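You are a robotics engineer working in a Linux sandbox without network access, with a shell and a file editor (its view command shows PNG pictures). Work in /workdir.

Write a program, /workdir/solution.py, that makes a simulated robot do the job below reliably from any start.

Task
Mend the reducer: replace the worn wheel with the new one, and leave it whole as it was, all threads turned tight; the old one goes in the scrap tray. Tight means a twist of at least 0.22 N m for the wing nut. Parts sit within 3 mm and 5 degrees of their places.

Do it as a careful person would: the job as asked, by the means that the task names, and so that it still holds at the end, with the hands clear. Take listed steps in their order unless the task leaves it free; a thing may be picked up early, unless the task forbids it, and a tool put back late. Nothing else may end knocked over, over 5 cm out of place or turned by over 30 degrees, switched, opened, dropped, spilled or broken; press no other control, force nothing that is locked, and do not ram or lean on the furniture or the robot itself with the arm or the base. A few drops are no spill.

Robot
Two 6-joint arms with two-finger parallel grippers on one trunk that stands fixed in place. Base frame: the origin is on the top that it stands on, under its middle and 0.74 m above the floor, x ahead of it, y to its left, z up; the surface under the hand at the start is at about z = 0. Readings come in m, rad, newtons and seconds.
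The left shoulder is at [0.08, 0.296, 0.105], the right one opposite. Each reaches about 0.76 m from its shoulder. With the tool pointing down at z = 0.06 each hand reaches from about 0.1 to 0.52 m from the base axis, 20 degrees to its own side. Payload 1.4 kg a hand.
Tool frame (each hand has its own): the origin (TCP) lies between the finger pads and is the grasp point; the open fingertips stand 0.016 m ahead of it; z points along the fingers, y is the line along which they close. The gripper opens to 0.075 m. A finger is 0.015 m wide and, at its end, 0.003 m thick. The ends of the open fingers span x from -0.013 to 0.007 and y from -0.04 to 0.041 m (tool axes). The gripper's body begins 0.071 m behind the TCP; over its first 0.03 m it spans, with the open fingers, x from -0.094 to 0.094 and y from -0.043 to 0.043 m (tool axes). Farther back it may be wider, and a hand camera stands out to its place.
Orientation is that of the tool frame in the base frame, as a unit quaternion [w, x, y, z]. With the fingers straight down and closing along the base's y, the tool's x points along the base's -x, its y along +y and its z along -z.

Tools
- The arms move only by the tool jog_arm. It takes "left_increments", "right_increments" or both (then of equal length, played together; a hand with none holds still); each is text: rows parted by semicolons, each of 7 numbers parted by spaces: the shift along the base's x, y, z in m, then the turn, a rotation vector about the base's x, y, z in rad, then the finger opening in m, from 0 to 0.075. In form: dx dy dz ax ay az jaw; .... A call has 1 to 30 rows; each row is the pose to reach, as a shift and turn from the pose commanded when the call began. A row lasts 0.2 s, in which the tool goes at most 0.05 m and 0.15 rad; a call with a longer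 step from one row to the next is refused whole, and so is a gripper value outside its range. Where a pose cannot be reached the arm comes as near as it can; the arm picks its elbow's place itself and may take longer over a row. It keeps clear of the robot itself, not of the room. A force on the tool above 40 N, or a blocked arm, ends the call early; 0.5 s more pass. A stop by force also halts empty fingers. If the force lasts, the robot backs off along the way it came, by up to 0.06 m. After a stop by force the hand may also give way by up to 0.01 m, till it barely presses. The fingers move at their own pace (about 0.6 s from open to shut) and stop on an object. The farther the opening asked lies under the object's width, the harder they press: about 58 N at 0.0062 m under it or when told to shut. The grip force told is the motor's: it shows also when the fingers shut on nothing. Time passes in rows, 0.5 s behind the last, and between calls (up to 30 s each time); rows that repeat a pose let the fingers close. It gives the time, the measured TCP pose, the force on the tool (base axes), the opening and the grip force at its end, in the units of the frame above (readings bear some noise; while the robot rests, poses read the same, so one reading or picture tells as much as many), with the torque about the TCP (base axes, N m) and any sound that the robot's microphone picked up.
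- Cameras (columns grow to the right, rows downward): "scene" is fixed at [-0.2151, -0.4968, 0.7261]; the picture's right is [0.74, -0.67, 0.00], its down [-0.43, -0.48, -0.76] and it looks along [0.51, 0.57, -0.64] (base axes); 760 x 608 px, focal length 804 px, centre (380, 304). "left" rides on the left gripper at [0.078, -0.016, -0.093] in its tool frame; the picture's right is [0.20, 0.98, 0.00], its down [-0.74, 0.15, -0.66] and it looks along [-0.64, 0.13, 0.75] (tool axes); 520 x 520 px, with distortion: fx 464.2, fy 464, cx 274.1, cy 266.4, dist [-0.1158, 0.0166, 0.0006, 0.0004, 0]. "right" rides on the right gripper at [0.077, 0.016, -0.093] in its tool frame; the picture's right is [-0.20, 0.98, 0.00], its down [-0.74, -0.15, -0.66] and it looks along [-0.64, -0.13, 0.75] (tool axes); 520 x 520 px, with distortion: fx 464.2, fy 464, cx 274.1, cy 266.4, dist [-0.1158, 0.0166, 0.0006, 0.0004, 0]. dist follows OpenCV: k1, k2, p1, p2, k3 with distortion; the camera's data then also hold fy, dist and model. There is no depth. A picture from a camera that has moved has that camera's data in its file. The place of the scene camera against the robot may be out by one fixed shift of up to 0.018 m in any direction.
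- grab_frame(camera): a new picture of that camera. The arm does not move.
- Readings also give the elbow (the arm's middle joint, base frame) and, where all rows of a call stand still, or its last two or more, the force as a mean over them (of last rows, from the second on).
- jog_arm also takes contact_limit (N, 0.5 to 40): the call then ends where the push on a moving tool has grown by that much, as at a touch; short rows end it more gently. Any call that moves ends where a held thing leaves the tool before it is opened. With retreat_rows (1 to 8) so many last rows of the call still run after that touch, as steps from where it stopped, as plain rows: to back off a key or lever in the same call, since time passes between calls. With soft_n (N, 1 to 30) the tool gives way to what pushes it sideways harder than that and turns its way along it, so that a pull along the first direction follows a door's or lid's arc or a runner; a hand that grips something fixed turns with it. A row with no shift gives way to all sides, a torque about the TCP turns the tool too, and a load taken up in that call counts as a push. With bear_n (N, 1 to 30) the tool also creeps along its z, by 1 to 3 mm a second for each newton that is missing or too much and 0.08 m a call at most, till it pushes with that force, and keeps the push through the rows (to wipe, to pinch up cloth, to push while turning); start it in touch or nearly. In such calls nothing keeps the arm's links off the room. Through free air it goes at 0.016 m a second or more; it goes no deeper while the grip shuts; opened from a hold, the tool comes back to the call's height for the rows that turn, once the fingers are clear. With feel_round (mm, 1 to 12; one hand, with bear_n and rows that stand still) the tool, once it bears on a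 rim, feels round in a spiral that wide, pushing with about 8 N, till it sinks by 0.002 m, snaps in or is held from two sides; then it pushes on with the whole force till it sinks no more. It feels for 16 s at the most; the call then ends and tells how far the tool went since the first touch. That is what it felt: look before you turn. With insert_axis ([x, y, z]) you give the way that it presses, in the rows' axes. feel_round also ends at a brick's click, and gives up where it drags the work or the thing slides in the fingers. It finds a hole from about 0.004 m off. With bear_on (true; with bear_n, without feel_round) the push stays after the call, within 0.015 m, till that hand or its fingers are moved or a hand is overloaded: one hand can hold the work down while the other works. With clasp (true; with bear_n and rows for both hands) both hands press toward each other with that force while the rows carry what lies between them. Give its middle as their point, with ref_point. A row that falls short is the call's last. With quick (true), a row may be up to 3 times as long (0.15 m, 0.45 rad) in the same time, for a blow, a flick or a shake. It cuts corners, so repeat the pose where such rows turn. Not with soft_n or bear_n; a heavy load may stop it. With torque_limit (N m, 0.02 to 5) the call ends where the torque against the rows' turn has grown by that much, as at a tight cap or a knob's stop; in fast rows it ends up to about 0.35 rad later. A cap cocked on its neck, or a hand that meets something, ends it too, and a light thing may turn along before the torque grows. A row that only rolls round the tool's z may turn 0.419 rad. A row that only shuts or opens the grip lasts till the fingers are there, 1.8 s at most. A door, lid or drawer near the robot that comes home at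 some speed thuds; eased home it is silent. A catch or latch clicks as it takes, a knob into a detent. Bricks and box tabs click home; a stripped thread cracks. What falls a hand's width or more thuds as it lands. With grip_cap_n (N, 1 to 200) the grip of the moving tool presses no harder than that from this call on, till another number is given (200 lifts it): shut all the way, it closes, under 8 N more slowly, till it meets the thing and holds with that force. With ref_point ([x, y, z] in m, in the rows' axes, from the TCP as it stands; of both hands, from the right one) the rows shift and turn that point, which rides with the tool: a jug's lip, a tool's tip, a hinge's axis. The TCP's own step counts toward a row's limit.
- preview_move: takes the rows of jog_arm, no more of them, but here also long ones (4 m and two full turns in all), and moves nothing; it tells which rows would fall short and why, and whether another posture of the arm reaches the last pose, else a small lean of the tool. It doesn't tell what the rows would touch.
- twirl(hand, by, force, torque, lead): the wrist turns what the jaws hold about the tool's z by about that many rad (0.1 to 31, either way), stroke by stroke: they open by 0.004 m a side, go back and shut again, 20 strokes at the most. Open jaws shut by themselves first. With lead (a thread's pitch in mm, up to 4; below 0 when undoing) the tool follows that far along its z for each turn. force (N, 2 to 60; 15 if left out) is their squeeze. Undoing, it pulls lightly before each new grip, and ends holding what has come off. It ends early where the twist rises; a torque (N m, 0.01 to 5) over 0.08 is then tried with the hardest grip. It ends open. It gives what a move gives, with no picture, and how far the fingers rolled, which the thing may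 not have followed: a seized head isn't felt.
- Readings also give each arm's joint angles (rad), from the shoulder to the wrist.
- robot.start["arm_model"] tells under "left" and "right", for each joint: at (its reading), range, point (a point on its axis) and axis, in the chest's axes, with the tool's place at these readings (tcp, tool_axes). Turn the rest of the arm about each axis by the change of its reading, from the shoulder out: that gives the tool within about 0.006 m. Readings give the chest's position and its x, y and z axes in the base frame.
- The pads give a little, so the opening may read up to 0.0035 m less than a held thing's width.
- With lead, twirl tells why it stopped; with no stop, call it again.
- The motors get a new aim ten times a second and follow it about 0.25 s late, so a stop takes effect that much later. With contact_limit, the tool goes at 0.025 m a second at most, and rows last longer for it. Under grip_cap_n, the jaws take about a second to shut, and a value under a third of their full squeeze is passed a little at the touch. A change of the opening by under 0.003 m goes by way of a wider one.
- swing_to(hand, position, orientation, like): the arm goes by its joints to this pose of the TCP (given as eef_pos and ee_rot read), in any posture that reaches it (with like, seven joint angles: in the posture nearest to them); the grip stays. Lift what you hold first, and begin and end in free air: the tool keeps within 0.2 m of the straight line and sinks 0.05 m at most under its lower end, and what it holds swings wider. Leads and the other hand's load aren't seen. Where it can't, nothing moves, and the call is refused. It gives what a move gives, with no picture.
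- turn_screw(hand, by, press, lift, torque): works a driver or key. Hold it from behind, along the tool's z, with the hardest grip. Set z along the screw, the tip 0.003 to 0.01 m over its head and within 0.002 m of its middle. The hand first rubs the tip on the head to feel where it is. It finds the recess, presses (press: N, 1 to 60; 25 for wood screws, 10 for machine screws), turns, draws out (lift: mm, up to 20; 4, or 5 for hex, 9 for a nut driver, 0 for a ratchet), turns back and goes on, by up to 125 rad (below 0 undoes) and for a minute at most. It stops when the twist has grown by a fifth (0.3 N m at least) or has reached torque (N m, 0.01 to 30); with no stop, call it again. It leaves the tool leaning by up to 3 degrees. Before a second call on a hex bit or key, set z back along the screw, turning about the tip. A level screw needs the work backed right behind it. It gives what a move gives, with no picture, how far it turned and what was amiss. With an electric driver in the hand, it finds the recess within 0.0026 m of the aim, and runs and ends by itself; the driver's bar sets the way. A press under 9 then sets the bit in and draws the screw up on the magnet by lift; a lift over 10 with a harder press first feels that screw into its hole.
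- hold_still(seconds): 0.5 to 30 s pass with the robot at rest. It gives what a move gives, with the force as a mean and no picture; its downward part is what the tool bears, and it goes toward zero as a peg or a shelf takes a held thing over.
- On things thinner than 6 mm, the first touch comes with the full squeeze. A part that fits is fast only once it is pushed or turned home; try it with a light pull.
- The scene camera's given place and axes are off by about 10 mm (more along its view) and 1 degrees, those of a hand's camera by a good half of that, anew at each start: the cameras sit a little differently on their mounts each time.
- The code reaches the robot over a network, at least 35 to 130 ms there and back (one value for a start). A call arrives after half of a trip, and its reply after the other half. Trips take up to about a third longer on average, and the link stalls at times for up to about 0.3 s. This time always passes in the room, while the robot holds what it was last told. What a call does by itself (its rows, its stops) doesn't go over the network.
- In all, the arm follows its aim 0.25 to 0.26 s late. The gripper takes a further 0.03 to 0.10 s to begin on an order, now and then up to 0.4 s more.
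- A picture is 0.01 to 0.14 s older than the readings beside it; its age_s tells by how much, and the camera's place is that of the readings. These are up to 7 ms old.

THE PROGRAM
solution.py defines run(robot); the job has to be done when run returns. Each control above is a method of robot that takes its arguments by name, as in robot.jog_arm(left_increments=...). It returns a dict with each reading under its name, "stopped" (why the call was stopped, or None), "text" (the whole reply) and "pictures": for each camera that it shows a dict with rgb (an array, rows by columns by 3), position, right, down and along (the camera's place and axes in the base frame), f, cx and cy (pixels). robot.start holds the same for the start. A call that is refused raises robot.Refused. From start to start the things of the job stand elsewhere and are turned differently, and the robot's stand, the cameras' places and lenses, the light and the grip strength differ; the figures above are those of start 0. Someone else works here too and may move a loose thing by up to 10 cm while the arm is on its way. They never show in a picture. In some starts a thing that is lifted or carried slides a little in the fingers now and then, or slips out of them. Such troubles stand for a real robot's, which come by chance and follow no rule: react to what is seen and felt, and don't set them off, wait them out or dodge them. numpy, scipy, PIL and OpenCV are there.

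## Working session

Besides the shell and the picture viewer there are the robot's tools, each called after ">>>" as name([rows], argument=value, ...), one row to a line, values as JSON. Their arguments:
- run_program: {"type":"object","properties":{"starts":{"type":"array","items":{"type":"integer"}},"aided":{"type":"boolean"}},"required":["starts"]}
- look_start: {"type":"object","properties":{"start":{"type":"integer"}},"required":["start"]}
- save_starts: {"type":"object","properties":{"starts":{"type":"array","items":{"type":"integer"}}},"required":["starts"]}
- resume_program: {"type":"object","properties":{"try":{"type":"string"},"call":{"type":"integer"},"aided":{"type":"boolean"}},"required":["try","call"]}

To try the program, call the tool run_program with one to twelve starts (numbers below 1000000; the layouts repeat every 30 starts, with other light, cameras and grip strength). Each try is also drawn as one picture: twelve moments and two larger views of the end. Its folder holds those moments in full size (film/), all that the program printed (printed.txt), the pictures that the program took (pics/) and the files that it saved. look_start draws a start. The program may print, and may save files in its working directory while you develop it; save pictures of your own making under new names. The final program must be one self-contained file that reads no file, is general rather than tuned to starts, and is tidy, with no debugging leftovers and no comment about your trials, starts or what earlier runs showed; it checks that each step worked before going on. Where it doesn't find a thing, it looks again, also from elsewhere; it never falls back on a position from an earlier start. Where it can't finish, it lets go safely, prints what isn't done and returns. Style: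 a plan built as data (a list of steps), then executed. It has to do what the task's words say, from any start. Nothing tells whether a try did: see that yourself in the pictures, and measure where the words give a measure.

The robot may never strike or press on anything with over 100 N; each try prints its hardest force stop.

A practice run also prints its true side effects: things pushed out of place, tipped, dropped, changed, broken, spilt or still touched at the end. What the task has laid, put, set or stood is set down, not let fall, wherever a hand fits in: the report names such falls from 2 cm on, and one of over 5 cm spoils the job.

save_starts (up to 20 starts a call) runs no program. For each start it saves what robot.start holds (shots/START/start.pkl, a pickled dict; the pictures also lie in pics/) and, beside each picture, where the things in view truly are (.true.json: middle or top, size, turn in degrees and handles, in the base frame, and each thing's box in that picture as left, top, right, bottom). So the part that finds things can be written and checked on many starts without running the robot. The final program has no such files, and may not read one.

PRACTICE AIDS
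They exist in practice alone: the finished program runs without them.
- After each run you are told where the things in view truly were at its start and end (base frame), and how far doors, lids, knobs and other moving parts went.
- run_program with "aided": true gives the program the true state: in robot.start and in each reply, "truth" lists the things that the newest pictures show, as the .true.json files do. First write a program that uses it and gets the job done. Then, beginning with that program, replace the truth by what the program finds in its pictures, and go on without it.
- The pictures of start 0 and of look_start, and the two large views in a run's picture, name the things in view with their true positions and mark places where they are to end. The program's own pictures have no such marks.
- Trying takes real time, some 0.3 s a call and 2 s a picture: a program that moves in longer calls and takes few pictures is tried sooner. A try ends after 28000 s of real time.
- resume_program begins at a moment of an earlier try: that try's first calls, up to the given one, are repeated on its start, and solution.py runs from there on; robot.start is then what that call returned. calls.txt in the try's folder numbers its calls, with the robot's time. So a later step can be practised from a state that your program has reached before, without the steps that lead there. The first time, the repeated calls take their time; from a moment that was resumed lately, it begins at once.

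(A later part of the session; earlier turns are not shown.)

>>> run_program(starts=[30,31,32,33,35,38,41,43,44,52,53,56], aided=true)

```text
start 30: the program ran to its end; ended at 731 s after 531 calls; force stops 0; side effects: none; picture: runs/023_start30/film.png
truly, at the start (base frame, m): keyed shaft middle [0.22, 0.15, 0.047], turned -180.0 degrees; new wheel middle [0.069, 0.161, 0.016], turned 97.0 degrees; side cover middle [0.22, 0.15, 0.061], turned -90.0 degrees; wing nut middle [0.18, 0.19, 0.069], turned -90.0 degrees; wing nut middle [0.26, 0.11, 0.069], turned -90.0 degrees; scrap tray top [0.194, -0.069, 0.004], turned 83.0 degrees; leaflet middle [0.49, 0.27, 0.133], turned -88.0 degrees; reducer housing middle [0.227, 0.14, 0.036], turned -90.0 degrees; scrap tray middle [0.194, -0.069, 0.018], turned 83.0 degrees
truly, at the end (base frame, m): keyed shaft middle [0.22, 0.15, 0.047], turned 180.0 degrees; side cover middle [0.22, 0.15, 0.061], turned -90.0 degrees; wing nut middle [0.18, 0.19, 0.069], turned 87.0 degrees; wing nut middle [0.26, 0.11, 0.069], turned -97.0 degrees; worn wheel middle [0.194, -0.068, 0.02], turned 162.0 degrees; scrap tray top [0.194, -0.069, 0.004], turned 83.0 degrees; reducer housing middle [0.227, 0.14, 0.036], turned -90.0 degrees; leaflet middle [0.494, 0.273, 0.133], turned -88.0 degrees; scrap tray middle [0.194, -0.069, 0.018], turned 83.0 degrees
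0 find the reducer: call 0, 0 s (real 1)
find the reducer: the left camera does not show the reducer
1 map the table: call 41, 47 s (real 84)
2 find the new wheel: call 53, 61 s (real 112)
3 find the scrap tray: call 56, 64 s (real 120)
4 take off the first wing nut: call 59, 67 s (real 126)
5 take off the second wing nut: call 109, 170 s (real 334)
6 take off the cover: call 157, 272 s (real 536)
7 take off the spacer: call 180, 296 s (real 575)
8 put the worn wheel in the scrap tray: call 204, 319 s (real 608)
9 fit the new wheel: call 232, 349 s (real 648)
fit the new wheel: the left arm cannot reach a pose
10 fit the spacer: call 294, 412 s (real 752)
fit the spacer: the left hand does not get to its place
11 fit the cover: call 353, 466 s (real 838)
12 put on the first wing nut: call 382, 495 s (real 885)
13 tighten the first wing nut: call 406, 517 s (real 926)
14 put on the second wing nut: call 455, 610 s (real 1157)
15 tighten the second wing nut: call 481, 633 s (real 1202)
16 take the hand away: call 530, 727 s (real 1428)
end: call 531, 731 s (real 1431)

start 31: the program ran to its end; ended at 772 s after 555 calls; force stops 0; side effects: none; picture: runs/023_start31/film.png
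truly, at the start (base frame, m): keyed shaft middle [0.22, 0.05, 0.047], turned -180.0 degrees; new wheel middle [0.057, -0.101, 0.016], turned -148.0 degrees; side cover middle [0.22, 0.05, 0.061], turned -90.0 degrees; wing nut middle [0.18, 0.09, 0.069], turned -90.0 degrees; wing nut middle [0.26, 0.01, 0.069], turned -90.0 degrees; scrap tray top [0.203, -0.211, 0.004], turned -95.0 degrees; leaflet middle [0.518, 0.091, 0.133], turned -95.0 degrees; scrap tray middle [0.203, -0.211, 0.018], turned -95.0 degrees; reducer housing middle [0.227, 0.04, 0.036], turned -90.0 degrees
truly, at the end (base frame, m): keyed shaft middle [0.22, 0.05, 0.047], turned -180.0 degrees; side cover middle [0.22, 0.05, 0.061], turned -90.0 degrees; wing nut middle [0.26, 0.01, 0.069], turned 88.0 degrees; worn wheel middle [0.207, -0.212, 0.02], turned 144.0 degrees; scrap tray top [0.203, -0.211, 0.004], turned -95.0 degrees; scrap tray middle [0.203, -0.211, 0.018], turned -95.0 degrees; reducer housing middle [0.227, 0.04, 0.036], turned -90.0 degrees; leaflet middle [0.518, 0.091, 0.133], turned -95.0 degrees
0 find the reducer: call 0, 0 s (real 1)
find the reducer: the left camera does not show the reducer
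1 map the table: call 46, 59 s (real 97)
2 find the new wheel: call 58, 75 s (real 128)
3 find the scrap tray: call 61, 78 s (real 136)
4 take off the first wing nut: call 95, 119 s (real 200)
5 take off the second wing nut: call 143, 220 s (real 413)
6 take off the cover: call 194, 321 s (real 613)
7 take off the spacer: call 220, 348 s (real 650)
8 put the worn wheel in the scrap tray: call 244, 372 s (real 685)
9 fit the new wheel: call 293, 430 s (real 775)
10 fit the spacer: call 331, 470 s (real 834)
11 fit the cover: call 365, 500 s (real 884)
12 put on the first wing nut: call 398, 532 s (real 937)
13 tighten the first wing nut: call 430, 560 s (real 995)
14 put on the second wing nut: call 478, 651 s (real 1219)
15 tighten the second wing nut: call 505, 675 s (real 1266)
16 take the hand away: call 554, 766 s (real 1472)
end: call 555, 772 s (real 1476)

start 32: the program ran to its end; ended at 725 s after 523 calls; force stops 0; side effects: none; picture: runs/023_start32/film.png
truly, at the start (base frame, m): keyed shaft middle [0.22, 0.15, 0.047], turned -180.0 degrees; new wheel middle [0.108, -0.02, 0.016], turned -165.0 degrees; side cover middle [0.22, 0.15, 0.061], turned -90.0 degrees; wing nut middle [0.18, 0.19, 0.069], turned -90.0 degrees; wing nut middle [0.26, 0.11, 0.069], turned -90.0 degrees; scrap tray top [0.281, -0.206, 0.004], turned -91.0 degrees; scrap tray middle [0.281, -0.206, 0.018], turned -91.0 degrees; reducer housing middle [0.227, 0.14, 0.036], turned -90.0 degrees; leaflet middle [0.432, 0.109, 0.133], turned -91.0 degrees
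truly, at the end (base frame, m): keyed shaft middle [0.22, 0.15, 0.047], turned 180.0 degrees; side cover middle [0.22, 0.15, 0.061], turned -90.0 degrees; wing nut middle [0.18, 0.19, 0.069], turned 95.0 degrees; wing nut middle [0.26, 0.11, 0.069], turned -82.0 degrees; worn wheel middle [0.283, -0.207, 0.02], turned 118.0 degrees; scrap tray top [0.281, -0.206, 0.004], turned -91.0 degrees; scrap tray middle [0.281, -0.206, 0.018], turned -91.0 degrees; reducer housing middle [0.227, 0.14, 0.036], turned -90.0 degrees; leaflet middle [0.436, 0.112, 0.133], turned -91.0 degrees
0 find the reducer: call 0, 0 s (real 1)
find the reducer: the left camera does not show the reducer
1 map the table: call 45, 52 s (real 92)
2 find the new wheel: call 57, 66 s (real 118)
3 find the scrap tray: call 60, 69 s (real 124)
4 take off the first wing nut: call 81, 96 s (real 178)
5 take off the second wing nut: call 131, 197 s (real 396)
6 take off the cover: call 183, 298 s (real 616)
7 take off the spacer: call 206, 322 s (real 650)
8 put the worn wheel in the scrap tray: call 229, 344 s (real 683)
9 fit the new wheel: call 279, 401 s (real 776)
10 fit the spacer: call 315, 440 s (real 839)
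11 fit the cover: call 345, 466 s (real 889)
12 put on the first wing nut: call 375, 495 s (real 942)
13 tighten the first wing nut: call 405, 522 s (real 994)
14 put on the second wing nut: call 451, 610 s (real 1222)
15 tighten the second wing nut: call 479, 634 s (real 1272)
16 take the hand away: call 522, 720 s (real 1477)
end: call 523, 725 s (real 1481)

start 33: the program ran to its end; ended at 404 s after 303 calls; force stops 0; side effects: none; picture: runs/023_start33/film.png
truly, at the start (base frame, m): keyed shaft middle [0.17, 0.15, 0.047], turned -180.0 degrees; new wheel middle [0.247, 0.01, 0.016], turned 159.0 degrees; side cover middle [0.17, 0.15, 0.061], turned -90.0 degrees; wing nut middle [0.13, 0.19, 0.069], turned -90.0 degrees; wing nut middle [0.21, 0.11, 0.069], turned -90.0 degrees; scrap tray top [0.225, -0.121, 0.004], turned -98.0 degrees; reducer housing middle [0.177, 0.14, 0.036], turned -90.0 degrees; leaflet middle [0.456, 0.088, 0.133], turned -87.0 degrees; scrap tray middle [0.225, -0.121, 0.018], turned -98.0 degrees
truly, at the end (base frame, m): keyed shaft middle [0.17, 0.15, 0.047], turned -180.0 degrees; new wheel middle [0.247, 0.01, 0.016], turned 159.0 degrees; side cover middle [0.17, 0.15, 0.061], turned -90.0 degrees; wing nut middle [0.13, 0.19, 0.069], turned -90.0 degrees; wing nut middle [0.21, 0.11, 0.069], turned -90.0 degrees; reducer housing middle [0.177, 0.14, 0.036], turned -90.0 degrees; scrap tray middle [0.225, -0.121, 0.018], turned -98.0 degrees; leaflet middle [0.456, 0.088, 0.133], turned -87.0 degrees
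0 find the reducer: call 0, 0 s (real 1)
find the reducer: the reducer is not to be seen
find the reducer: the reducer is not to be seen
find the reducer: the reducer is not to be seen
find the reducer: the reducer is not to be seen
find the reducer: the reducer is not to be seen
GAVE UP
end: call 303, 404 s (real 624)

start 35: the program ran to its end; ended at 871 s after 627 calls; force stops 0; side effects: none; picture: runs/023_start35/film.png
truly, at the start (base frame, m): keyed shaft middle [0.22, -0.05, 0.047], turned -180.0 degrees; new wheel middle [0.108, 0.109, 0.016], turned 20.0 degrees; side cover middle [0.22, -0.05, 0.061], turned -90.0 degrees; wing nut middle [0.18, -0.01, 0.069], turned -90.0 degrees; wing nut middle [0.26, -0.09, 0.069], turned -90.0 degrees; scrap tray top [0.256, -0.239, 0.004], turned -19.0 degrees; scrap tray middle [0.256, -0.239, 0.018], turned -19.0 degrees; reducer housing middle [0.227, -0.06, 0.036], turned -90.0 degrees; leaflet middle [0.512, -0.098, 0.133], turned -101.0 degrees
truly, at the end (base frame, m): keyed shaft middle [0.22, -0.05, 0.047], turned 180.0 degrees; new wheel middle [0.22, -0.05, 0.034], turned 180.0 degrees; side cover middle [0.22, -0.05, 0.061], turned -90.0 degrees; wing nut middle [0.26, -0.09, 0.069], turned 176.0 degrees; worn wheel middle [0.254, -0.239, 0.02], turned 141.0 degrees; scrap tray top [0.256, -0.239, 0.004], turned -19.0 degrees; scrap tray middle [0.256, -0.239, 0.018], turned -19.0 degrees; reducer housing middle [0.227, -0.059, 0.036], turned -90.0 degrees; leaflet middle [0.512, -0.098, 0.133], turned -101.0 degrees
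0 find the reducer: call 0, 0 s (real 1)
find the reducer: the reducer is not to be seen
find the reducer: the right camera does not show the reducer
1 map the table: call 128, 162 s (real 290)
2 find the new wheel: call 140, 178 s (real 316)
3 find the scrap tray: call 173, 215 s (real 374)
4 take off the first wing nut: call 177, 221 s (real 382)
5 take off the second wing nut: call 227, 321 s (real 602)
6 take off the cover: call 278, 427 s (real 802)
7 take off the spacer: call 302, 453 s (real 848)
8 put the worn wheel in the scrap tray: call 325, 478 s (real 887)
9 fit the new wheel: call 354, 511 s (real 946)
10 fit the spacer: call 412, 576 s (real 1060)
11 fit the cover: call 443, 604 s (real 1117)
12 put on the first wing nut: call 475, 637 s (real 1181)
13 tighten the first wing nut: call 499, 659 s (real 1224)
14 put on the second wing nut: call 547, 749 s (real 1447)
15 tighten the second wing nut: call 574, 772 s (real 1492)
16 take the hand away: call 626, 866 s (real 1739)
end: call 627, 871 s (real 1744)

start 38: the program ran to its end; ended at 1 s after 6 calls; force stops 0; side effects: none; picture: runs/023_start38/film.png
truly, at the start (base frame, m): keyed shaft middle [0.22, -0.15, 0.047], turned -180.0 degrees; new wheel middle [0.318, -0.002, 0.016], turned -90.0 degrees; side cover middle [0.22, -0.15, 0.061], turned -90.0 degrees; wing nut middle [0.18, -0.11, 0.069], turned -90.0 degrees; wing nut middle [0.26, -0.19, 0.069], turned -90.0 degrees; reducer housing middle [0.227, -0.16, 0.036], turned -90.0 degrees; leaflet middle [0.544, -0.083, 0.133], turned -93.0 degrees; scrap tray middle [0.189, -0.511, 0.018], turned -103.0 degrees
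truly, at the end (base frame, m): keyed shaft middle [0.22, -0.15, 0.047], turned -180.0 degrees; new wheel middle [0.318, -0.002, 0.016], turned -90.0 degrees; side cover middle [0.22, -0.15, 0.061], turned -90.0 degrees; wing nut middle [0.18, -0.11, 0.069], turned -90.0 degrees; wing nut middle [0.26, -0.19, 0.069], turned -90.0 degrees; reducer housing middle [0.227, -0.16, 0.036], turned -90.0 degrees; leaflet middle [0.544, -0.083, 0.133], turned -93.0 degrees; scrap tray middle [0.189, -0.511, 0.018], turned -103.0 degrees
0 find the reducer: call 0, 0 s (real 1)
find the reducer: 0.0751 is not a number from 0 to 0.075
find the reducer: 0.0751 is not a number from 0 to 0.075
find the reducer: 0.0751 is not a number from 0 to 0.075
find the reducer: 0.0751 is not a number from 0 to 0.075
find the reducer: 0.0751 is not a number from 0 to 0.075
GAVE UP
end: call 6, 0 s (real 3)

start 41: the program ran to its end; ended at 121 s after 105 calls; force stops 0; side effects: none; picture: runs/023_start41/film.png
truly, at the start (base frame, m): keyed shaft middle [0.17, 0.2, 0.047], turned -180.0 degrees; new wheel middle [0.141, 0.01, 0.016], turned -69.0 degrees; side cover middle [0.17, 0.2, 0.061], turned -90.0 degrees; wing nut middle [0.13, 0.24, 0.069], turned -90.0 degrees; wing nut middle [0.21, 0.16, 0.069], turned -90.0 degrees; scrap tray top [0.289, -0.135, 0.004], turned -74.0 degrees; leaflet middle [0.406, 0.234, 0.133], turned -100.0 degrees; reducer housing middle [0.177, 0.19, 0.036], turned -90.0 degrees; scrap tray middle [0.289, -0.135, 0.018], turned -74.0 degrees
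truly, at the end (base frame, m): keyed shaft middle [0.17, 0.2, 0.047], turned -180.0 degrees; new wheel middle [0.141, 0.01, 0.016], turned -69.0 degrees; side cover middle [0.17, 0.2, 0.061], turned -90.0 degrees; wing nut middle [0.13, 0.24, 0.069], turned -90.0 degrees; wing nut middle [0.21, 0.16, 0.069], turned -90.0 degrees; scrap tray top [0.289, -0.135, 0.004], turned -74.0 degrees; reducer housing middle [0.177, 0.19, 0.036], turned -90.0 degrees; leaflet middle [0.406, 0.234, 0.133], turned -100.0 degrees; scrap tray middle [0.289, -0.135, 0.018], turned -74.0 degrees
0 find the reducer: call 0, 0 s (real 1)
find the reducer: the left camera does not show the reducer
1 map the table: call 45, 53 s (real 94)
2 find the new wheel: call 57, 68 s (real 125)
3 find the scrap tray: call 60, 70 s (real 132)
4 take off the first wing nut: call 81, 98 s (real 176)
take off the first wing nut: the hand has no room to turn the first wing nut
take off the first wing nut: the hand has no room to turn the first wing nut
take off the first wing nut: the hand has no room to turn the first wing nut
take off the first wing nut: the hand has no room to turn the first wing nut
take off the first wing nut: the hand has no room to turn the first wing nut
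GAVE UP
end: call 105, 121 s (real 229)

start 43: the program ran to its end; ended at 362 s after 271 calls; force stops 0; side effects: none; picture: runs/023_start43/film.png
truly, at the start (base frame, m): keyed shaft middle [0.22, 0.05, 0.047], turned -180.0 degrees; new wheel middle [0.256, -0.101, 0.016], turned 32.0 degrees; side cover middle [0.22, 0.05, 0.061], turned -90.0 degrees; wing nut middle [0.18, 0.09, 0.069], turned -90.0 degrees; wing nut middle [0.26, 0.01, 0.069], turned -90.0 degrees; scrap tray top [0.309, -0.249, 0.004], turned -89.0 degrees; scrap tray middle [0.309, -0.249, 0.018], turned -89.0 degrees; leaflet middle [0.473, 0.137, 0.133], turned -81.0 degrees; reducer housing middle [0.227, 0.04, 0.036], turned -90.0 degrees
truly, at the end (base frame, m): keyed shaft middle [0.22, 0.05, 0.047], turned -180.0 degrees; new wheel middle [0.256, -0.101, 0.016], turned 32.0 degrees; side cover middle [0.22, 0.05, 0.061], turned -90.0 degrees; wing nut middle [0.18, 0.09, 0.069], turned -90.0 degrees; wing nut middle [0.26, 0.01, 0.069], turned -90.0 degrees; scrap tray top [0.309, -0.249, 0.004], turned -89.0 degrees; reducer housing middle [0.227, 0.04, 0.036], turned -90.0 degrees; scrap tray middle [0.309, -0.249, 0.018], turned -89.0 degrees; leaflet middle [0.473, 0.137, 0.133], turned -81.0 degrees
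0 find the reducer: call 0, 0 s (real 1)
find the reducer: the reducer is not to be seen
find the reducer: the reducer is not to be seen
find the reducer: the reducer is not to be seen
find the reducer: the reducer is not to be seen
find the reducer: the reducer is not to be seen
GAVE UP
end: call 271, 361 s (real 582)

start 44: the program ran to its end; ended at 754 s after 515 calls; force stops 0; side effects: none; picture: runs/023_start44/film.png
truly, at the start (base frame, m): keyed shaft middle [0.22, 0.05, 0.047], turned -180.0 degrees; new wheel middle [0.078, -0.078, 0.016], turned -171.0 degrees; side cover middle [0.22, 0.05, 0.061], turned -90.0 degrees; wing nut middle [0.18, 0.09, 0.069], turned -90.0 degrees; wing nut middle [0.26, 0.01, 0.069], turned -90.0 degrees; scrap tray top [0.247, -0.281, 0.004], turned -61.0 degrees; scrap tray middle [0.247, -0.281, 0.018], turned -61.0 degrees; leaflet middle [0.451, 0.134, 0.133], turned -91.0 degrees; reducer housing middle [0.227, 0.04, 0.036], turned -90.0 degrees
truly, at the end (base frame, m): keyed shaft middle [0.22, 0.05, 0.047], turned 180.0 degrees; side cover middle [0.22, 0.05, 0.061], turned -90.0 degrees; wing nut middle [0.26, 0.01, 0.069], turned 91.0 degrees; worn wheel middle [0.249, -0.284, 0.02], turned 88.0 degrees; scrap tray top [0.247, -0.281, 0.004], turned -61.0 degrees; scrap tray middle [0.247, -0.281, 0.018], turned -61.0 degrees; leaflet middle [0.451, 0.134, 0.133], turned -91.0 degrees; reducer housing middle [0.227, 0.041, 0.036], turned -90.0 degrees
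0 find the reducer: call 0, 0 s (real 1)
find the reducer: the left camera does not show the reducer
1 map the table: call 45, 58 s (real 97)
2 find the new wheel: call 57, 74 s (real 126)
3 find the scrap tray: call 60, 78 s (real 133)
4 take off the first wing nut: call 81, 107 s (real 187)
5 take off the second wing nut: call 129, 208 s (real 406)
6 take off the cover: call 177, 310 s (real 637)
7 take off the spacer: call 200, 335 s (real 674)
8 put the worn wheel in the scrap tray: call 222, 359 s (real 709)
9 fit the new wheel: call 275, 421 s (real 804)
10 fit the spacer: call 314, 464 s (real 875)
11 fit the cover: call 346, 494 s (real 927)
12 put on the first wing nut: call 376, 525 s (real 985)
13 tighten the first wing nut: call 402, 549 s (real 1035)
14 put on the second wing nut: call 443, 635 s (real 1258)
15 tighten the second wing nut: call 470, 660 s (real 1306)
16 take the hand away: call 514, 749 s (real 1521)
end: call 515, 754 s (real 1527)

start 52: the program ran to its end; ended at 751 s after 529 calls; force stops 0; side effects: none; picture: runs/023_start52/film.png
truly, at the start (base frame, m): keyed shaft middle [0.22, 0.05, 0.047], turned -180.0 degrees; new wheel middle [0.277, -0.136, 0.016], turned 131.0 degrees; side cover middle [0.22, 0.05, 0.061], turned -90.0 degrees; wing nut middle [0.18, 0.09, 0.069], turned -90.0 degrees; wing nut middle [0.26, 0.01, 0.069], turned -90.0 degrees; scrap tray top [0.235, -0.31, 0.004], turned -59.0 degrees; leaflet middle [0.496, 0.15, 0.133], turned -84.0 degrees; scrap tray middle [0.235, -0.31, 0.018], turned -59.0 degrees; reducer housing middle [0.227, 0.04, 0.036], turned -90.0 degrees
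truly, at the end (base frame, m): keyed shaft middle [0.22, 0.05, 0.047], turned 180.0 degrees; side cover middle [0.22, 0.05, 0.061], turned -90.0 degrees; wing nut middle [0.18, 0.09, 0.069], turned 73.0 degrees; wing nut middle [0.26, 0.01, 0.069], turned 92.0 degrees; worn wheel middle [0.234, -0.313, 0.02], turned 81.0 degrees; scrap tray top [0.235, -0.31, 0.004], turned -59.0 degrees; scrap tray middle [0.235, -0.31, 0.018], turned -59.0 degrees; reducer housing middle [0.227, 0.04, 0.036], turned -90.0 degrees; leaflet middle [0.496, 0.15, 0.133], turned -84.0 degrees
0 find the reducer: call 0, 0 s (real 1)
find the reducer: the left camera does not show the reducer
1 map the table: call 41, 50 s (real 89)
2 find the new wheel: call 53, 67 s (real 119)
3 find the scrap tray: call 74, 92 s (real 158)
4 take off the first wing nut: call 77, 96 s (real 166)
5 take off the second wing nut: call 128, 199 s (real 375)
6 take off the cover: call 178, 302 s (real 587)
7 take off the spacer: call 203, 328 s (real 625)
8 put the worn wheel in the scrap tray: call 225, 350 s (real 659)
9 fit the new wheel: call 272, 406 s (real 746)
10 fit the spacer: call 325, 462 s (real 830)
11 fit the cover: call 361, 493 s (real 883)
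12 put on the first wing nut: call 391, 523 s (real 935)
13 tighten the first wing nut: call 414, 544 s (real 978)
14 put on the second wing nut: call 459, 634 s (real 1204)
15 tighten the second wing nut: call 484, 656 s (real 1244)
16 take the hand away: call 528, 745 s (real 1455)
end: call 529, 751 s (real 1459)

start 53: the program ran to its end; ended at 812 s after 596 calls; force stops 0; side effects: none; picture: runs/023_start53/film.png
truly, at the start (base frame, m): keyed shaft middle [0.22, 0.05, 0.047], turned -180.0 degrees; new wheel middle [0.063, 0.155, 0.016], turned 44.0 degrees; side cover middle [0.22, 0.05, 0.061], turned -90.0 degrees; wing nut middle [0.18, 0.09, 0.069], turned -90.0 degrees; wing nut middle [0.26, 0.01, 0.069], turned -90.0 degrees; scrap tray middle [0.254, -0.185, 0.018], turned 46.0 degrees; leaflet middle [0.551, 0.084, 0.133], turned -92.0 degrees; reducer housing middle [0.227, 0.04, 0.036], turned -90.0 degrees
truly, at the end (base frame, m): keyed shaft middle [0.218, 0.049, 0.047], turned -179.0 degrees; side cover middle [0.218, 0.049, 0.061], turned -92.0 degrees; wing nut middle [0.18, 0.091, 0.069], turned 80.0 degrees; wing nut middle [0.257, 0.008, 0.069], turned -111.0 degrees; worn wheel middle [0.252, -0.186, 0.02], turned 106.0 degrees; scrap tray middle [0.254, -0.185, 0.018], turned 46.0 degrees; reducer housing middle [0.225, 0.04, 0.036], turned -92.0 degrees; leaflet middle [0.551, 0.084, 0.133], turned -92.0 degrees
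0 find the reducer: call 0, 0 s (real 1)
find the reducer: the left camera does not show the reducer
1 map the table: call 61, 75 s (real 133)
2 find the new wheel: call 73, 91 s (real 160)
3 find the scrap tray: call 76, 94 s (real 166)
4 take off the first wing nut: call 99, 121 s (real 209)
5 take off the second wing nut: call 149, 222 s (real 423)
6 take off the cover: call 200, 322 s (real 628)
7 take off the spacer: call 223, 346 s (real 664)
8 put the worn wheel in the scrap tray: call 245, 370 s (real 701)
put the worn wheel in the scrap tray: the left arm was stopped: stopped in row 3 (left hand): the held thing left the tool; the commanded pose is now the measured one
9 fit the new wheel: call 315, 450 s (real 825)
10 fit the spacer: call 376, 511 s (real 930)
11 fit the cover: call 418, 548 s (real 998)
12 put on the first wing nut: call 450, 580 s (real 1058)
13 tighten the first wing nut: call 477, 604 s (real 1109)
14 put on the second wing nut: call 522, 693 s (real 1321)
15 tighten the second wing nut: call 553, 720 s (real 1360)
16 take the hand away: call 595, 807 s (real 1580)
end: call 596, 812 s (real 1584)

start 56: the program ran to its end; ended at 739 s after 518 calls; force stops 0; side effects: none; picture: runs/023_start56/film.png
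truly, at the start (base frame, m): keyed shaft middle [0.22, 0.15, 0.047], turned -180.0 degrees; new wheel middle [0.201, -0.011, 0.016], turned -89.0 degrees; side cover middle [0.22, 0.15, 0.061], turned -90.0 degrees; wing nut middle [0.18, 0.19, 0.069], turned -90.0 degrees; wing nut middle [0.26, 0.11, 0.069], turned -90.0 degrees; scrap tray top [0.259, -0.21, 0.004], turned -63.0 degrees; scrap tray middle [0.259, -0.21, 0.018], turned -63.0 degrees; reducer housing middle [0.227, 0.14, 0.036], turned -90.0 degrees; leaflet middle [0.483, 0.147, 0.133], turned -80.0 degrees
truly, at the end (base frame, m): keyed shaft middle [0.22, 0.15, 0.047], turned -180.0 degrees; side cover middle [0.22, 0.15, 0.061], turned -90.0 degrees; wing nut middle [0.18, 0.19, 0.069], turned 97.0 degrees; wing nut middle [0.26, 0.11, 0.069], turned -78.0 degrees; worn wheel middle [0.257, -0.214, 0.02], turned 77.0 degrees; scrap tray top [0.259, -0.21, 0.004], turned -63.0 degrees; scrap tray middle [0.259, -0.21, 0.018], turned -63.0 degrees; reducer housing middle [0.227, 0.14, 0.036], turned -90.0 degrees; leaflet middle [0.483, 0.147, 0.133], turned -80.0 degrees
0 find the reducer: call 0, 0 s (real 1)
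find the reducer: the left camera does not show the reducer
1 map the table: call 45, 53 s (real 100)
2 find the new wheel: call 57, 68 s (real 126)
3 find the scrap tray: call 62, 73 s (real 136)
4 take off the first wing nut: call 83, 101 s (real 180)
5 take off the second wing nut: call 133, 203 s (real 389)
6 take off the cover: call 182, 300 s (real 577)
7 take off the spacer: call 207, 327 s (real 613)
8 put the worn wheel in the scrap tray: call 229, 349 s (real 645)
9 fit the new wheel: call 274, 405 s (real 733)
10 fit the spacer: call 315, 451 s (real 803)
11 fit the cover: call 345, 479 s (real 850)
12 put on the first wing nut: call 377, 511 s (real 901)
13 tighten the first wing nut: call 403, 535 s (real 945)
14 put on the second wing nut: call 445, 622 s (real 1161)
15 tighten the second wing nut: call 471, 645 s (real 1205)
16 take the hand away: call 517, 735 s (real 1417)
end: call 518, 739 s (real 1421)
```

```bash
cd /workdir; for d in runs/023_*; do echo "== $d"; grep -E 'TROUBLE|! jog' $d/log.txt | cut -c1-220 | head -6; done
```

```text
== runs/023_start30
[20 22s]  !!!! TROUBLE the left camera does not show the reducer
[248 366s]  !!!! TROUBLE the left arm cannot reach a pose
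[311 426s]   !!!! TROUBLE the left hand does not get to its place
== runs/023_start31
[25 33s]  !!!! TROUBLE the left camera does not show the reducer
[295 439s]   ! jog_arm: left hand out of reach, approached as far as the arm can: row 26 (row 26: the arm would meet the robot's body; short by 0.008 m and 0.0 rad)
== runs/023_start32
[24 27s]  !!!! TROUBLE the left camera does not show the reducer
== runs/023_start33
[59 79s] !!!! TROUBLE the reducer is not to be seen
[120 160s] !!!! TROUBLE the reducer is not to be seen
[181 241s] !!!! TROUBLE the reducer is not to be seen
[242 323s] !!!! TROUBLE the reducer is not to be seen
[303 404s] !!!! TROUBLE the reducer is not to be seen
== runs/023_start35
[59 78s] !!!! TROUBLE the reducer is not to be seen
[107 134s]  !!!! TROUBLE the right camera does not show the reducer
== runs/023_start38
== runs/023_start41
[24 28s]  !!!! TROUBLE the left camera does not show the reducer
[85 104s] !!!! TROUBLE the hand has no room to turn the first wing nut
[90 108s] !!!! TROUBLE the hand has no room to turn the first wing nut
[95 112s] !!!! TROUBLE the hand has no room to turn the first wing nut
[100 116s] !!!! TROUBLE the hand has no room to turn the first wing nut
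[105 121s] !!!! TROUBLE the hand has no room to turn the first wing nut
== runs/023_start43
[59 81s] !!!! TROUBLE the reducer is not to be seen
[112 150s] !!!! TROUBLE the reducer is not to be seen
[165 220s] !!!! TROUBLE the reducer is not to be seen
[218 291s] !!!! TROUBLE the reducer is not to be seen
[271 361s] !!!! TROUBLE the reducer is not to be seen
== runs/023_start44
[24 31s]  !!!! TROUBLE the left camera does not show the reducer
== runs/023_start52
[20 24s]  !!!! TROUBLE the left camera does not show the reducer
== runs/023_start53
[40 50s]  !!!! TROUBLE the left camera does not show the reducer
[259 386s]   ! jog_arm: stopped in row 3 (left hand): the held thing left the tool; the commanded pose is now the measured one
[259 386s]   !!!! TROUBLE the left arm was stopped: stopped in row 3 (left hand): the held thing left the tool; the commanded pose is now the measured one
== runs/023_start56
[24 28s]  !!!! TROUBLE the left camera does not show the reducer
```

```bash
cd /workdir && wc -l src/*.py dev/harness.py && cat mk.sh && cat src/a_geometry.py src/b_vision.py
```

```text
  124 src/a_geometry.py
  279 src/b_vision.py
  106 src/c_shapes.py
   43 src/d_chain.py
  228 src/e_arm.py
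  116 src/f_things.py
  286 src/g_bench.py
  341 src/h_job.py
   39 src/i_run.py
  113 dev/harness.py
 1675 total
#!/bin/bash
cd /workdir; (cat src/*.py dev/harness.py; for a in "$@"; do echo "$a"; done) > solution.py; python3 -m pyflakes solution.py 2>/dev/null | head; python3 -c "import ast;ast.parse(open('solution.py').read())"
"""Change the worn wheel of a worm reducer.

Lengths are in millimetres and angles in radians; metres appear only in the
calls to the robot.  A pose is a 4 x 4 matrix.
"""
import itertools
import re
from collections import namedtuple

import cv2
import numpy as np
from scipy.spatial import ConvexHull
from scipy.spatial.transform import Rotation


# ---------------------------------------------------------------- geometry

DEG = np.pi / 180
UP = np.array([0.0, 0.0, 1.0])
DOWN = np.diag([-1.0, 1.0, -1.0])


class Trouble(Exception):
    """A step did not work."""


def rot(vector):
    return cv2.Rodrigues(np.asarray(vector, float))[0]


def rotvec(R):
    return Rotation.from_matrix(R).as_rotvec()


def rz(angle):
    return rot([0, 0, angle])


def pose(p=(0, 0, 0), R=np.eye(3)):
    T = np.eye(4)
    T[:3, :3], T[:3, 3] = R, p
    return T


def upright(x, y, z=0.0, yaw=0.0):
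    return pose([x, y, z], rz(yaw))


def inv(T):
    return pose(-T[:3, :3].T @ T[:3, 3], T[:3, :3].T)


def apply(T, points):
    return np.asarray(points, float) @ T[:3, :3].T + T[:3, 3]


def gap(A, B):
    """The shift and the turn, in outer axes, that bring pose B to pose A."""
    return np.r_[A[:3, 3] - B[:3, 3], rotvec(A[:3, :3] @ B[:3, :3].T)]


def nudged(T, step):
    """Pose T after a shift and a turn about its own origin, in outer axes."""
    return pose(T[:3, 3] + step[:3], rot(step[3:]) @ T[:3, :3])


def raised(T, height):
    return pose(T[:3, 3] + height * UP, T[:3, :3])


def yaw_of(T):
    return np.arctan2(-T[0, 1], T[1, 1])


def level(T):
    """Pose T without its lean."""
    return upright(*T[:3, 3], yaw_of(T))


def turned(T, angle):
    return nudged(T, [0, 0, 0, 0, 0, angle])


def heading(angle):
    return np.array([np.cos(angle), np.sin(angle)])


def angle_of(vector):
    return np.arctan2(vector[1], vector[0])


def lean_of(T):
    return np.arccos(np.clip(T[2, 2], -1, 1))


def wrap(angle, period=2 * np.pi):
    return (angle + period / 2) % period - period / 2


def norm(vectors):
    return np.linalg.norm(vectors, axis=-1)


def unit(vectors):
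    return vectors / np.maximum(norm(vectors), 1e-9)[..., None]


def ring(radius, z, at=(0, 0), count=24):
    """Points of a level circle, counterclockwise."""
    a = np.arange(count) * 2 * np.pi / count
    return np.c_[at[0] + radius * np.cos(a), at[1] + radius * np.sin(a), np.full(count, z)]


def rounded_square(half, radius, z):
    """Points of a level square with round corners, counterclockwise."""
    a = np.linspace(0, np.pi / 2, 6)
    corner = np.c_[half - radius + radius * np.cos(a), half - radius + radius * np.sin(a), np.full(6, z)]
    return np.vstack([corner @ rz(k * np.pi / 2).T for k in range(4)])


def box(xs, ys, zs):
    return np.array(list(itertools.product(xs, ys, zs)), float)


# ---------------------------------------------------------------- pictures

# Hue, its tolerance and the least saturation.
COLOURS = {"green": (140, 45, 0.09), "blue": (228, 24, 0.35), "red": (2, 14, 0.38), "gold": (40, 16, 0.38)}


class Shot:
    """One picture with its lens.  `camera` is the best guess of where it was taken."""

    def __init__(self, picture):
        self.rgb = cv2.GaussianBlur(np.asarray(picture["rgb"], np.float32), (0, 0), 0.7)
        self.K = np.array([[picture["f"], 0, picture["cx"]],
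                           [0, picture.get("fy", picture["f"]), picture["cy"]], [0, 0, 1]], float)
        self.dist = np.array(picture.get("dist", np.zeros(5)), float)
        axes = np.c_[picture["right"], picture["down"], picture["along"]]
        self.camera = pose(1000 * np.array(picture["position"]), Rotation.from_matrix(axes).as_matrix())
        self.clear = np.ones(self.rgb.shape[:2], np.uint8)

    def project(self, points):
        """Pixels of points that are given in the camera's axes."""
        depth = np.maximum(points[..., 2], 1.0)
        x, y = np.clip(points[..., 0] / depth, -2, 2), np.clip(points[..., 1] / depth, -2, 2)
        k1, k2, p1, p2, k3 = self.dist
        r = x * x + y * y
        scale = 1 + r * (k1 + r * (k2 + r * k3))
        u = x * scale + 2 * p1 * x * y + p2 * (r + 2 * x * x)
        v = y * scale + 2 * p2 * x * y + p1 * (r + 2 * y * y)
        return np.stack([self.K[0, 0] * u + self.K[0, 2], self.K[1, 1] * v + self.K[1, 2]], -1)

    def pixels(self, points):
        return self.project(apply(inv(self.camera), points))

    def on_level(self, pixels, z):
        """Where the rays through these pixels meet the level plane at height z."""
        flat = cv2.undistortPoints(np.asarray(pixels, float).reshape(-1, 1, 2), self.K, self.dist)
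        rays = np.c_[flat[:, 0], np.ones(len(flat))] @ self.camera[:3, :3].T
        eye = self.camera[:3, 3]
        return eye + rays * ((z - eye[2]) / np.minimum(rays[:, 2], -1e-3))[:, None]

    def shows(self, pixels):
        """Which pixels lie in the picture and are not covered by the hand."""
        rows, columns = self.clear.shape
        u, v = np.round(pixels[..., 0]).astype(int), np.round(pixels[..., 1]).astype(int)
        inside = (u > 3) & (u < columns - 4) & (v > 3) & (v < rows - 4)
        return inside & (self.clear[np.clip(v, 0, rows - 1), np.clip(u, 0, columns - 1)] > 0)

    def mask(self, colour):
        hue, saturation, value = cv2.split(cv2.cvtColor(cv2.GaussianBlur(self.rgb, (0, 0), 1), cv2.COLOR_RGB2HSV))
        middle, tolerance, least = COLOURS[colour]
        return self.clear * ((np.abs(wrap(hue - middle, 360)) < tolerance) & (saturation > least) & (value > 12))

    def cover(self, points, margin):
        """Mark what a convex body (camera's axes) hides, and so many pixels round it."""
        hull = cv2.convexHull(np.round(self.project(points)).astype(np.int32))
        cv2.fillConvexPoly(self.clear, hull, 0)
        cv2.polylines(self.clear, [hull], True, 0, 2 * margin + 1)


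def sample(image, pixels):
    grid = np.asarray(pixels, np.float32)
    return cv2.remap(image, grid.reshape(-1, grid.shape[-2], 2), None, cv2.INTER_LINEAR,
                     borderMode=cv2.BORDER_REPLICATE).reshape(grid.shape[:-1] + image.shape[2:])


class Shape:
    """The edges of a part that show in a picture, and the convex bodies that hide them."""

    def __init__(self):
        self.edges = np.zeros((0, 9))       # point, direction, side it is seen from
        self.bodies = []
        self.walls = []

    def line(self, points, step=2.0, closed=False, seen_from=None):
        """Add a chain of edges.  seen_from: a direction, or +1 or -1 for the
        outside or inside of a level loop that runs counterclockwise."""
        points = np.asarray(points, float)
        for a, b in zip(points, np.roll(points, -1, 0) if closed else points[1:]):
            count = max(1, round(norm(b - a) / step))
            along = unit(b - a)
            side = np.zeros(3) if seen_from is None else seen_from
            if np.isscalar(side):
                side = side * np.cross(along, UP)
            middles = a + np.outer((np.arange(count) + 0.5) / count, b - a)
            self.edges = np.vstack([self.edges, np.c_[middles, np.tile(np.r_[along, side], (count, 1))]])
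        return self

    def circle(self, radius, z, at=(0, 0), count=24, seen_from=None):
        return self.line(ring(radius / np.cos(np.pi / count), z, at, count), 99, True, seen_from)

    def body(self, *point_sets):
        points = np.vstack(point_sets)
        self.bodies.append(points)
        self.walls.append(np.unique(ConvexHull(points).equations.round(5), axis=0))
        return self

    def post(self, radius, low, high, at=(0, 0)):
        return self.body(ring(radius, low, at), ring(radius, high, at))

    def add(self, other, T):
        """Take in another shape that stands at T."""
        directions = (other.edges[:, 3:].reshape(-1, 3) @ T[:3, :3].T).reshape(-1, 6)
        self.edges = np.vstack([self.edges, np.c_[apply(T, other.edges[:, :3]), directions]])
        for points in other.bodies:
            self.body(apply(T, points))
        return self

    def hides(self, points, eye):
        """Which points have one of the bodies between themselves and the eye."""
        hidden = np.zeros(len(points), bool)
        for walls in self.walls:
            height = points @ walls[:, :3].T + walls[:, 3] + 0.25
            rate = (eye - points) @ walls[:, :3].T
            reach = -height / np.where(np.abs(rate) < 1e-9, 1e-9, rate)
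            enter = np.where(rate < 0, reach, 0).max(1, initial=0)
            hidden |= enter < np.where(rate >= 0, reach, 1).min(1, initial=1)
        return hidden

    def outline(self, eye):
        """Points and directions of the edges that can be seen from the eye."""
        rows = self.edges[np.sum((eye - self.edges[:, :3]) * self.edges[:, 6:], 1) >= 0]
        return rows[~self.hides(rows[:, :3], eye)]


def traced(shot, shape, T, others=()):
    """Visible edge points of a shape at pose T (camera's axes), their pixels and normals.
    others: (shape, pose in the camera's axes) of things that may hide it."""
    rows = shape.outline(inv(T)[:3, 3])
    seen = apply(T, rows[:, :3])
    pixels = shot.project(seen)
    keep = shot.shows(pixels) & (seen[:, 2] > 10)
    for other, place in others:
        keep &= ~other.hides(apply(inv(place), seen), inv(place)[:3, 3])
    rows, pixels = rows[keep], pixels[keep]
    along = unit(shot.project(apply(T, rows[:, :3] + 0.1 * rows[:, 3:6])) - pixels)
    return rows, pixels, np.c_[-along[:, 1], along[:, 0]]


def nearest_edges(shot, pixels, normals, reach):
    """Offset along each normal to the likeliest colour edge, and a weight for its strength."""
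    offsets = np.arange(-reach - 1.5, reach + 1.6, 0.5)
    colours = sample(shot.rgb, pixels[:, None] + offsets[:, None] * normals[:, None])
    slope = norm(colours[:, 4:] - colours[:, :-4]) / 2
    light = (colours[:, 3:-3].mean(2) + 40) / 120
    before, middle, after = slope[:, :-2], slope[:, 1:-1], slope[:, 2:]
    strength = np.where((middle >= before) & (middle > after), np.maximum(middle / light - 2.0, 0), 0)
    strength = strength / (strength + 8)
    places = offsets[3:-3] + 0.25 * (after - before) / np.maximum(2 * middle - before - after, 1e-3)
    best = np.argmax(strength * np.exp(-(offsets[3:-3] / reach) ** 2), 1)
    index = np.arange(len(pixels))
    return np.clip(places[index, best], -reach, reach), strength[index, best]


class Fit:
    """Parameters that lay the edges of shapes on the edges in pictures.

    sights(x) lists (shot, shape, pose in that camera's axes, hiding things).
    The parameters start at zero, with the standard deviations `spread`.
    """

    def __init__(self, sights, spread, reaches=(8, 5, 3, 2, 2), start=None):
        spread = np.asarray(spread, float)
        x = np.zeros(len(spread)) if start is None else np.asarray(start) / spread
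        self.score = self.count = 0
        self.information = np.zeros((len(x), len(x)))
        for reach in reaches:
            moved = [sights((x + 1e-3 * e) * spread) for e in np.eye(len(x))]
            found = []
            for k, (shot, shape, T, others) in enumerate(sights(x * spread)):
                rows, pixels, normals = traced(shot, shape, T, others)
                if len(rows):
                    rates = [np.sum((shot.project(apply(m[k][2], rows[:, :3])) - pixels) * normals, 1) / 1e-3
                             for m in moved]
                    found.append(np.c_[(*nearest_edges(shot, pixels, normals, reach), *rates)])
            if not found:
                self.score = self.count = 0
                break
            found = np.vstack(found)
            offset, strength, J = found[:, 0], found[:, 1], found[:, 2:]
            step = np.zeros(len(x))
            for width in (1.0, 0.7, 0.5, 0.4, 0.4):
                weight = strength / (1 + ((offset - J @ step) / (width * reach)) ** 2) ** 2
                H = J.T @ (J * weight[:, None]) * 2 / reach
                step = np.linalg.solve(H + np.eye(len(x)), J.T @ (weight * offset) * 2 / reach - x)
            x = x + step
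            self.count = len(offset)
            self.score = np.mean(np.minimum(2 * strength, 1) * np.exp(-((offset - J @ step) / 1.2) ** 2))
            self.information = H / np.outer(spread, spread)
        self.x = x * spread


def slide(shot, pixel_sets, reach):
    """Slide outlines (pixels, normals) over the picture, by up to `reach` pixels.
    Gives (score, index of the outline, shift) for each, the best first."""
    if not hasattr(shot, "responses"):
        small = cv2.resize(shot.rgb, None, fx=0.5, fy=0.5, interpolation=cv2.INTER_AREA)
        dx, dy = (cv2.Sobel(small, cv2.CV_32F, *order) / 8 for order in ((1, 0), (0, 1)))
        light = (small.mean(2) + 40) / 120
        whole = np.sum(dx * dx + dy * dy, 2)
        strength = whole / (whole + (9 * light) ** 2) * shot.clear[::2, ::2][:len(small), :small.shape[1]]
        shot.responses = []
        for a in np.arange(12) * np.pi / 12:
            share = np.sum((dx * np.cos(a) + dy * np.sin(a)) ** 2, 2) / (whole + 1e-6)
            spread = cv2.dilate((strength * share ** 6).astype(np.float32), np.ones((2, 2)))
            shot.responses.append(cv2.GaussianBlur(spread, (0, 0), 0.9))
    half, results = int(reach / 2), []
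    padded = [np.pad(r, half + 1) for r in shot.responses]
    most = max(len(pixels) for pixels, _ in pixel_sets)
    for index, (pixels, normals) in enumerate(pixel_sets):
        total = np.zeros((2 * half + 1, 2 * half + 1), np.float32)
        bins = np.round(np.arctan2(normals[:, 1], normals[:, 0]) * 12 / np.pi).astype(int) % 12
        for (u, v), b in zip(np.round(pixels / 2 + 0.25).astype(int) + 1, bins):
            total += padded[b][v:v + 2 * half + 1, u:u + 2 * half + 1]
        v, u = np.unravel_index(np.argmax(total), total.shape)
        results.append((total[v, u] / max(len(pixels), 0.7 * most, 1), index, 2.0 * np.array([u - half, v - half])))
    return sorted(results, key=lambda result: -result[0])


def swung(shot, T, centre, shift):
    """Pose T (camera's axes) turned about the camera so that `centre` moves by `shift` pixels."""
    before = apply(T, centre)
    flat = cv2.undistortPoints((shot.project(before) + shift).reshape(1, 1, 2), shot.K, shot.dist)
    return pose(R=rot(np.cross(unit(before), unit(np.r_[flat[0, 0], 1])))) @ T


def refined(shot, shape, T, others, spread, axes=np.eye(3), reaches=(6, 4, 3, 2, 2)):
    """The fit of a shape that stands near T; its pose is the fit's `at`.
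    spread: the likely shifts (mm) and turns (degrees) in the given axes."""
    view, frame = inv(shot.camera), pose(apply(T, shape.edges[:, :3].mean(0)), axes)

    def placed(x):
        return frame @ nudged(np.eye(4), x) @ inv(frame) @ T
    fit = Fit(lambda x: [(shot, shape, view @ placed(x), others)], np.multiply(spread, [1, 1, 1, DEG, DEG, DEG]), reaches)
    fit.at = placed(fit.x)
    fit.score *= min(1, fit.count / 30)
    return fit


def likely_poses(shot, shape, guesses, others, reach, count=3):
    """The best of some guessed poses, each shifted on its level by up to `reach` pixels."""
    outlines = [traced(shot, shape, inv(shot.camera) @ T, others)[1:] for T in guesses]
    for _, k, shift in slide(shot, outlines, reach)[:count]:
        middle = apply(guesses[k], shape.edges[:, :3].mean(0))
        yield pose(shot.on_level(shot.pixels(middle) + shift, middle[2])[0] - middle) @ guesses[k]


def spot(shot, thing, places):
    """The likeliest of these places on the table for a coloured thing, and a score from 0 to 1."""
    places = places[shot.shows(shot.pixels(places + thing.height / 2 * UP))]
    if not len(places):
        return None, 0
    hull = np.vstack([ring(thing.radius, z, count=8) for z in (0, thing.height)])
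    corners = shot.pixels(places[:, None] + hull)
    middle, half = (corners.max(1) + corners.min(1)) / 2, (corners.max(1) - corners.min(1)) / 2

    def inside(mask, scale):
        sums = cv2.integral(mask)
        (u0, v0), (u1, v1) = (np.clip(np.round(middle + side * scale * half), 0, mask.shape[::-1]).astype(int).T
                              for side in (-1, 1))
        return sums[v1, u1] - sums[v0, u1] - sums[v1, u0] + sums[v0, u0]

    def around(mask):
        return inside(mask, 1.4) - inside(mask, 1.0)
    colour, margin = shot.mask(thing.colour), around(shot.clear) + 1
    score = inside(colour, 0.9) / (3.24 * half.prod(1)) - 1.5 * around(colour) / margin
    score *= np.minimum(around(shot.mask("green")) / margin / 0.3, 1)
    return places[np.argmax(score)], score.max()


def keyway_turn(shot, T):
    """By how many teeth (as an angle) a wheel's keyway lies off the x axis of its pose T."""
    grey, turns = shot.rgb.mean(2) + 10, np.arange(30) * 12 * DEG

    def brightness(radius):
        patch = box((radius - 0.4, radius, radius + 0.4), np.linspace(-1.5, 1.5, 5), [32])
        return np.log(sample(grey, shot.pixels(apply(T, [patch @ rz(a).T for a in turns]))))
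    slot, face = brightness(9.1), brightness(11.8)
    return turns[np.argmax(np.abs(face - slot).mean(1) + 0.5 * (face - slot).mean(1))]
```

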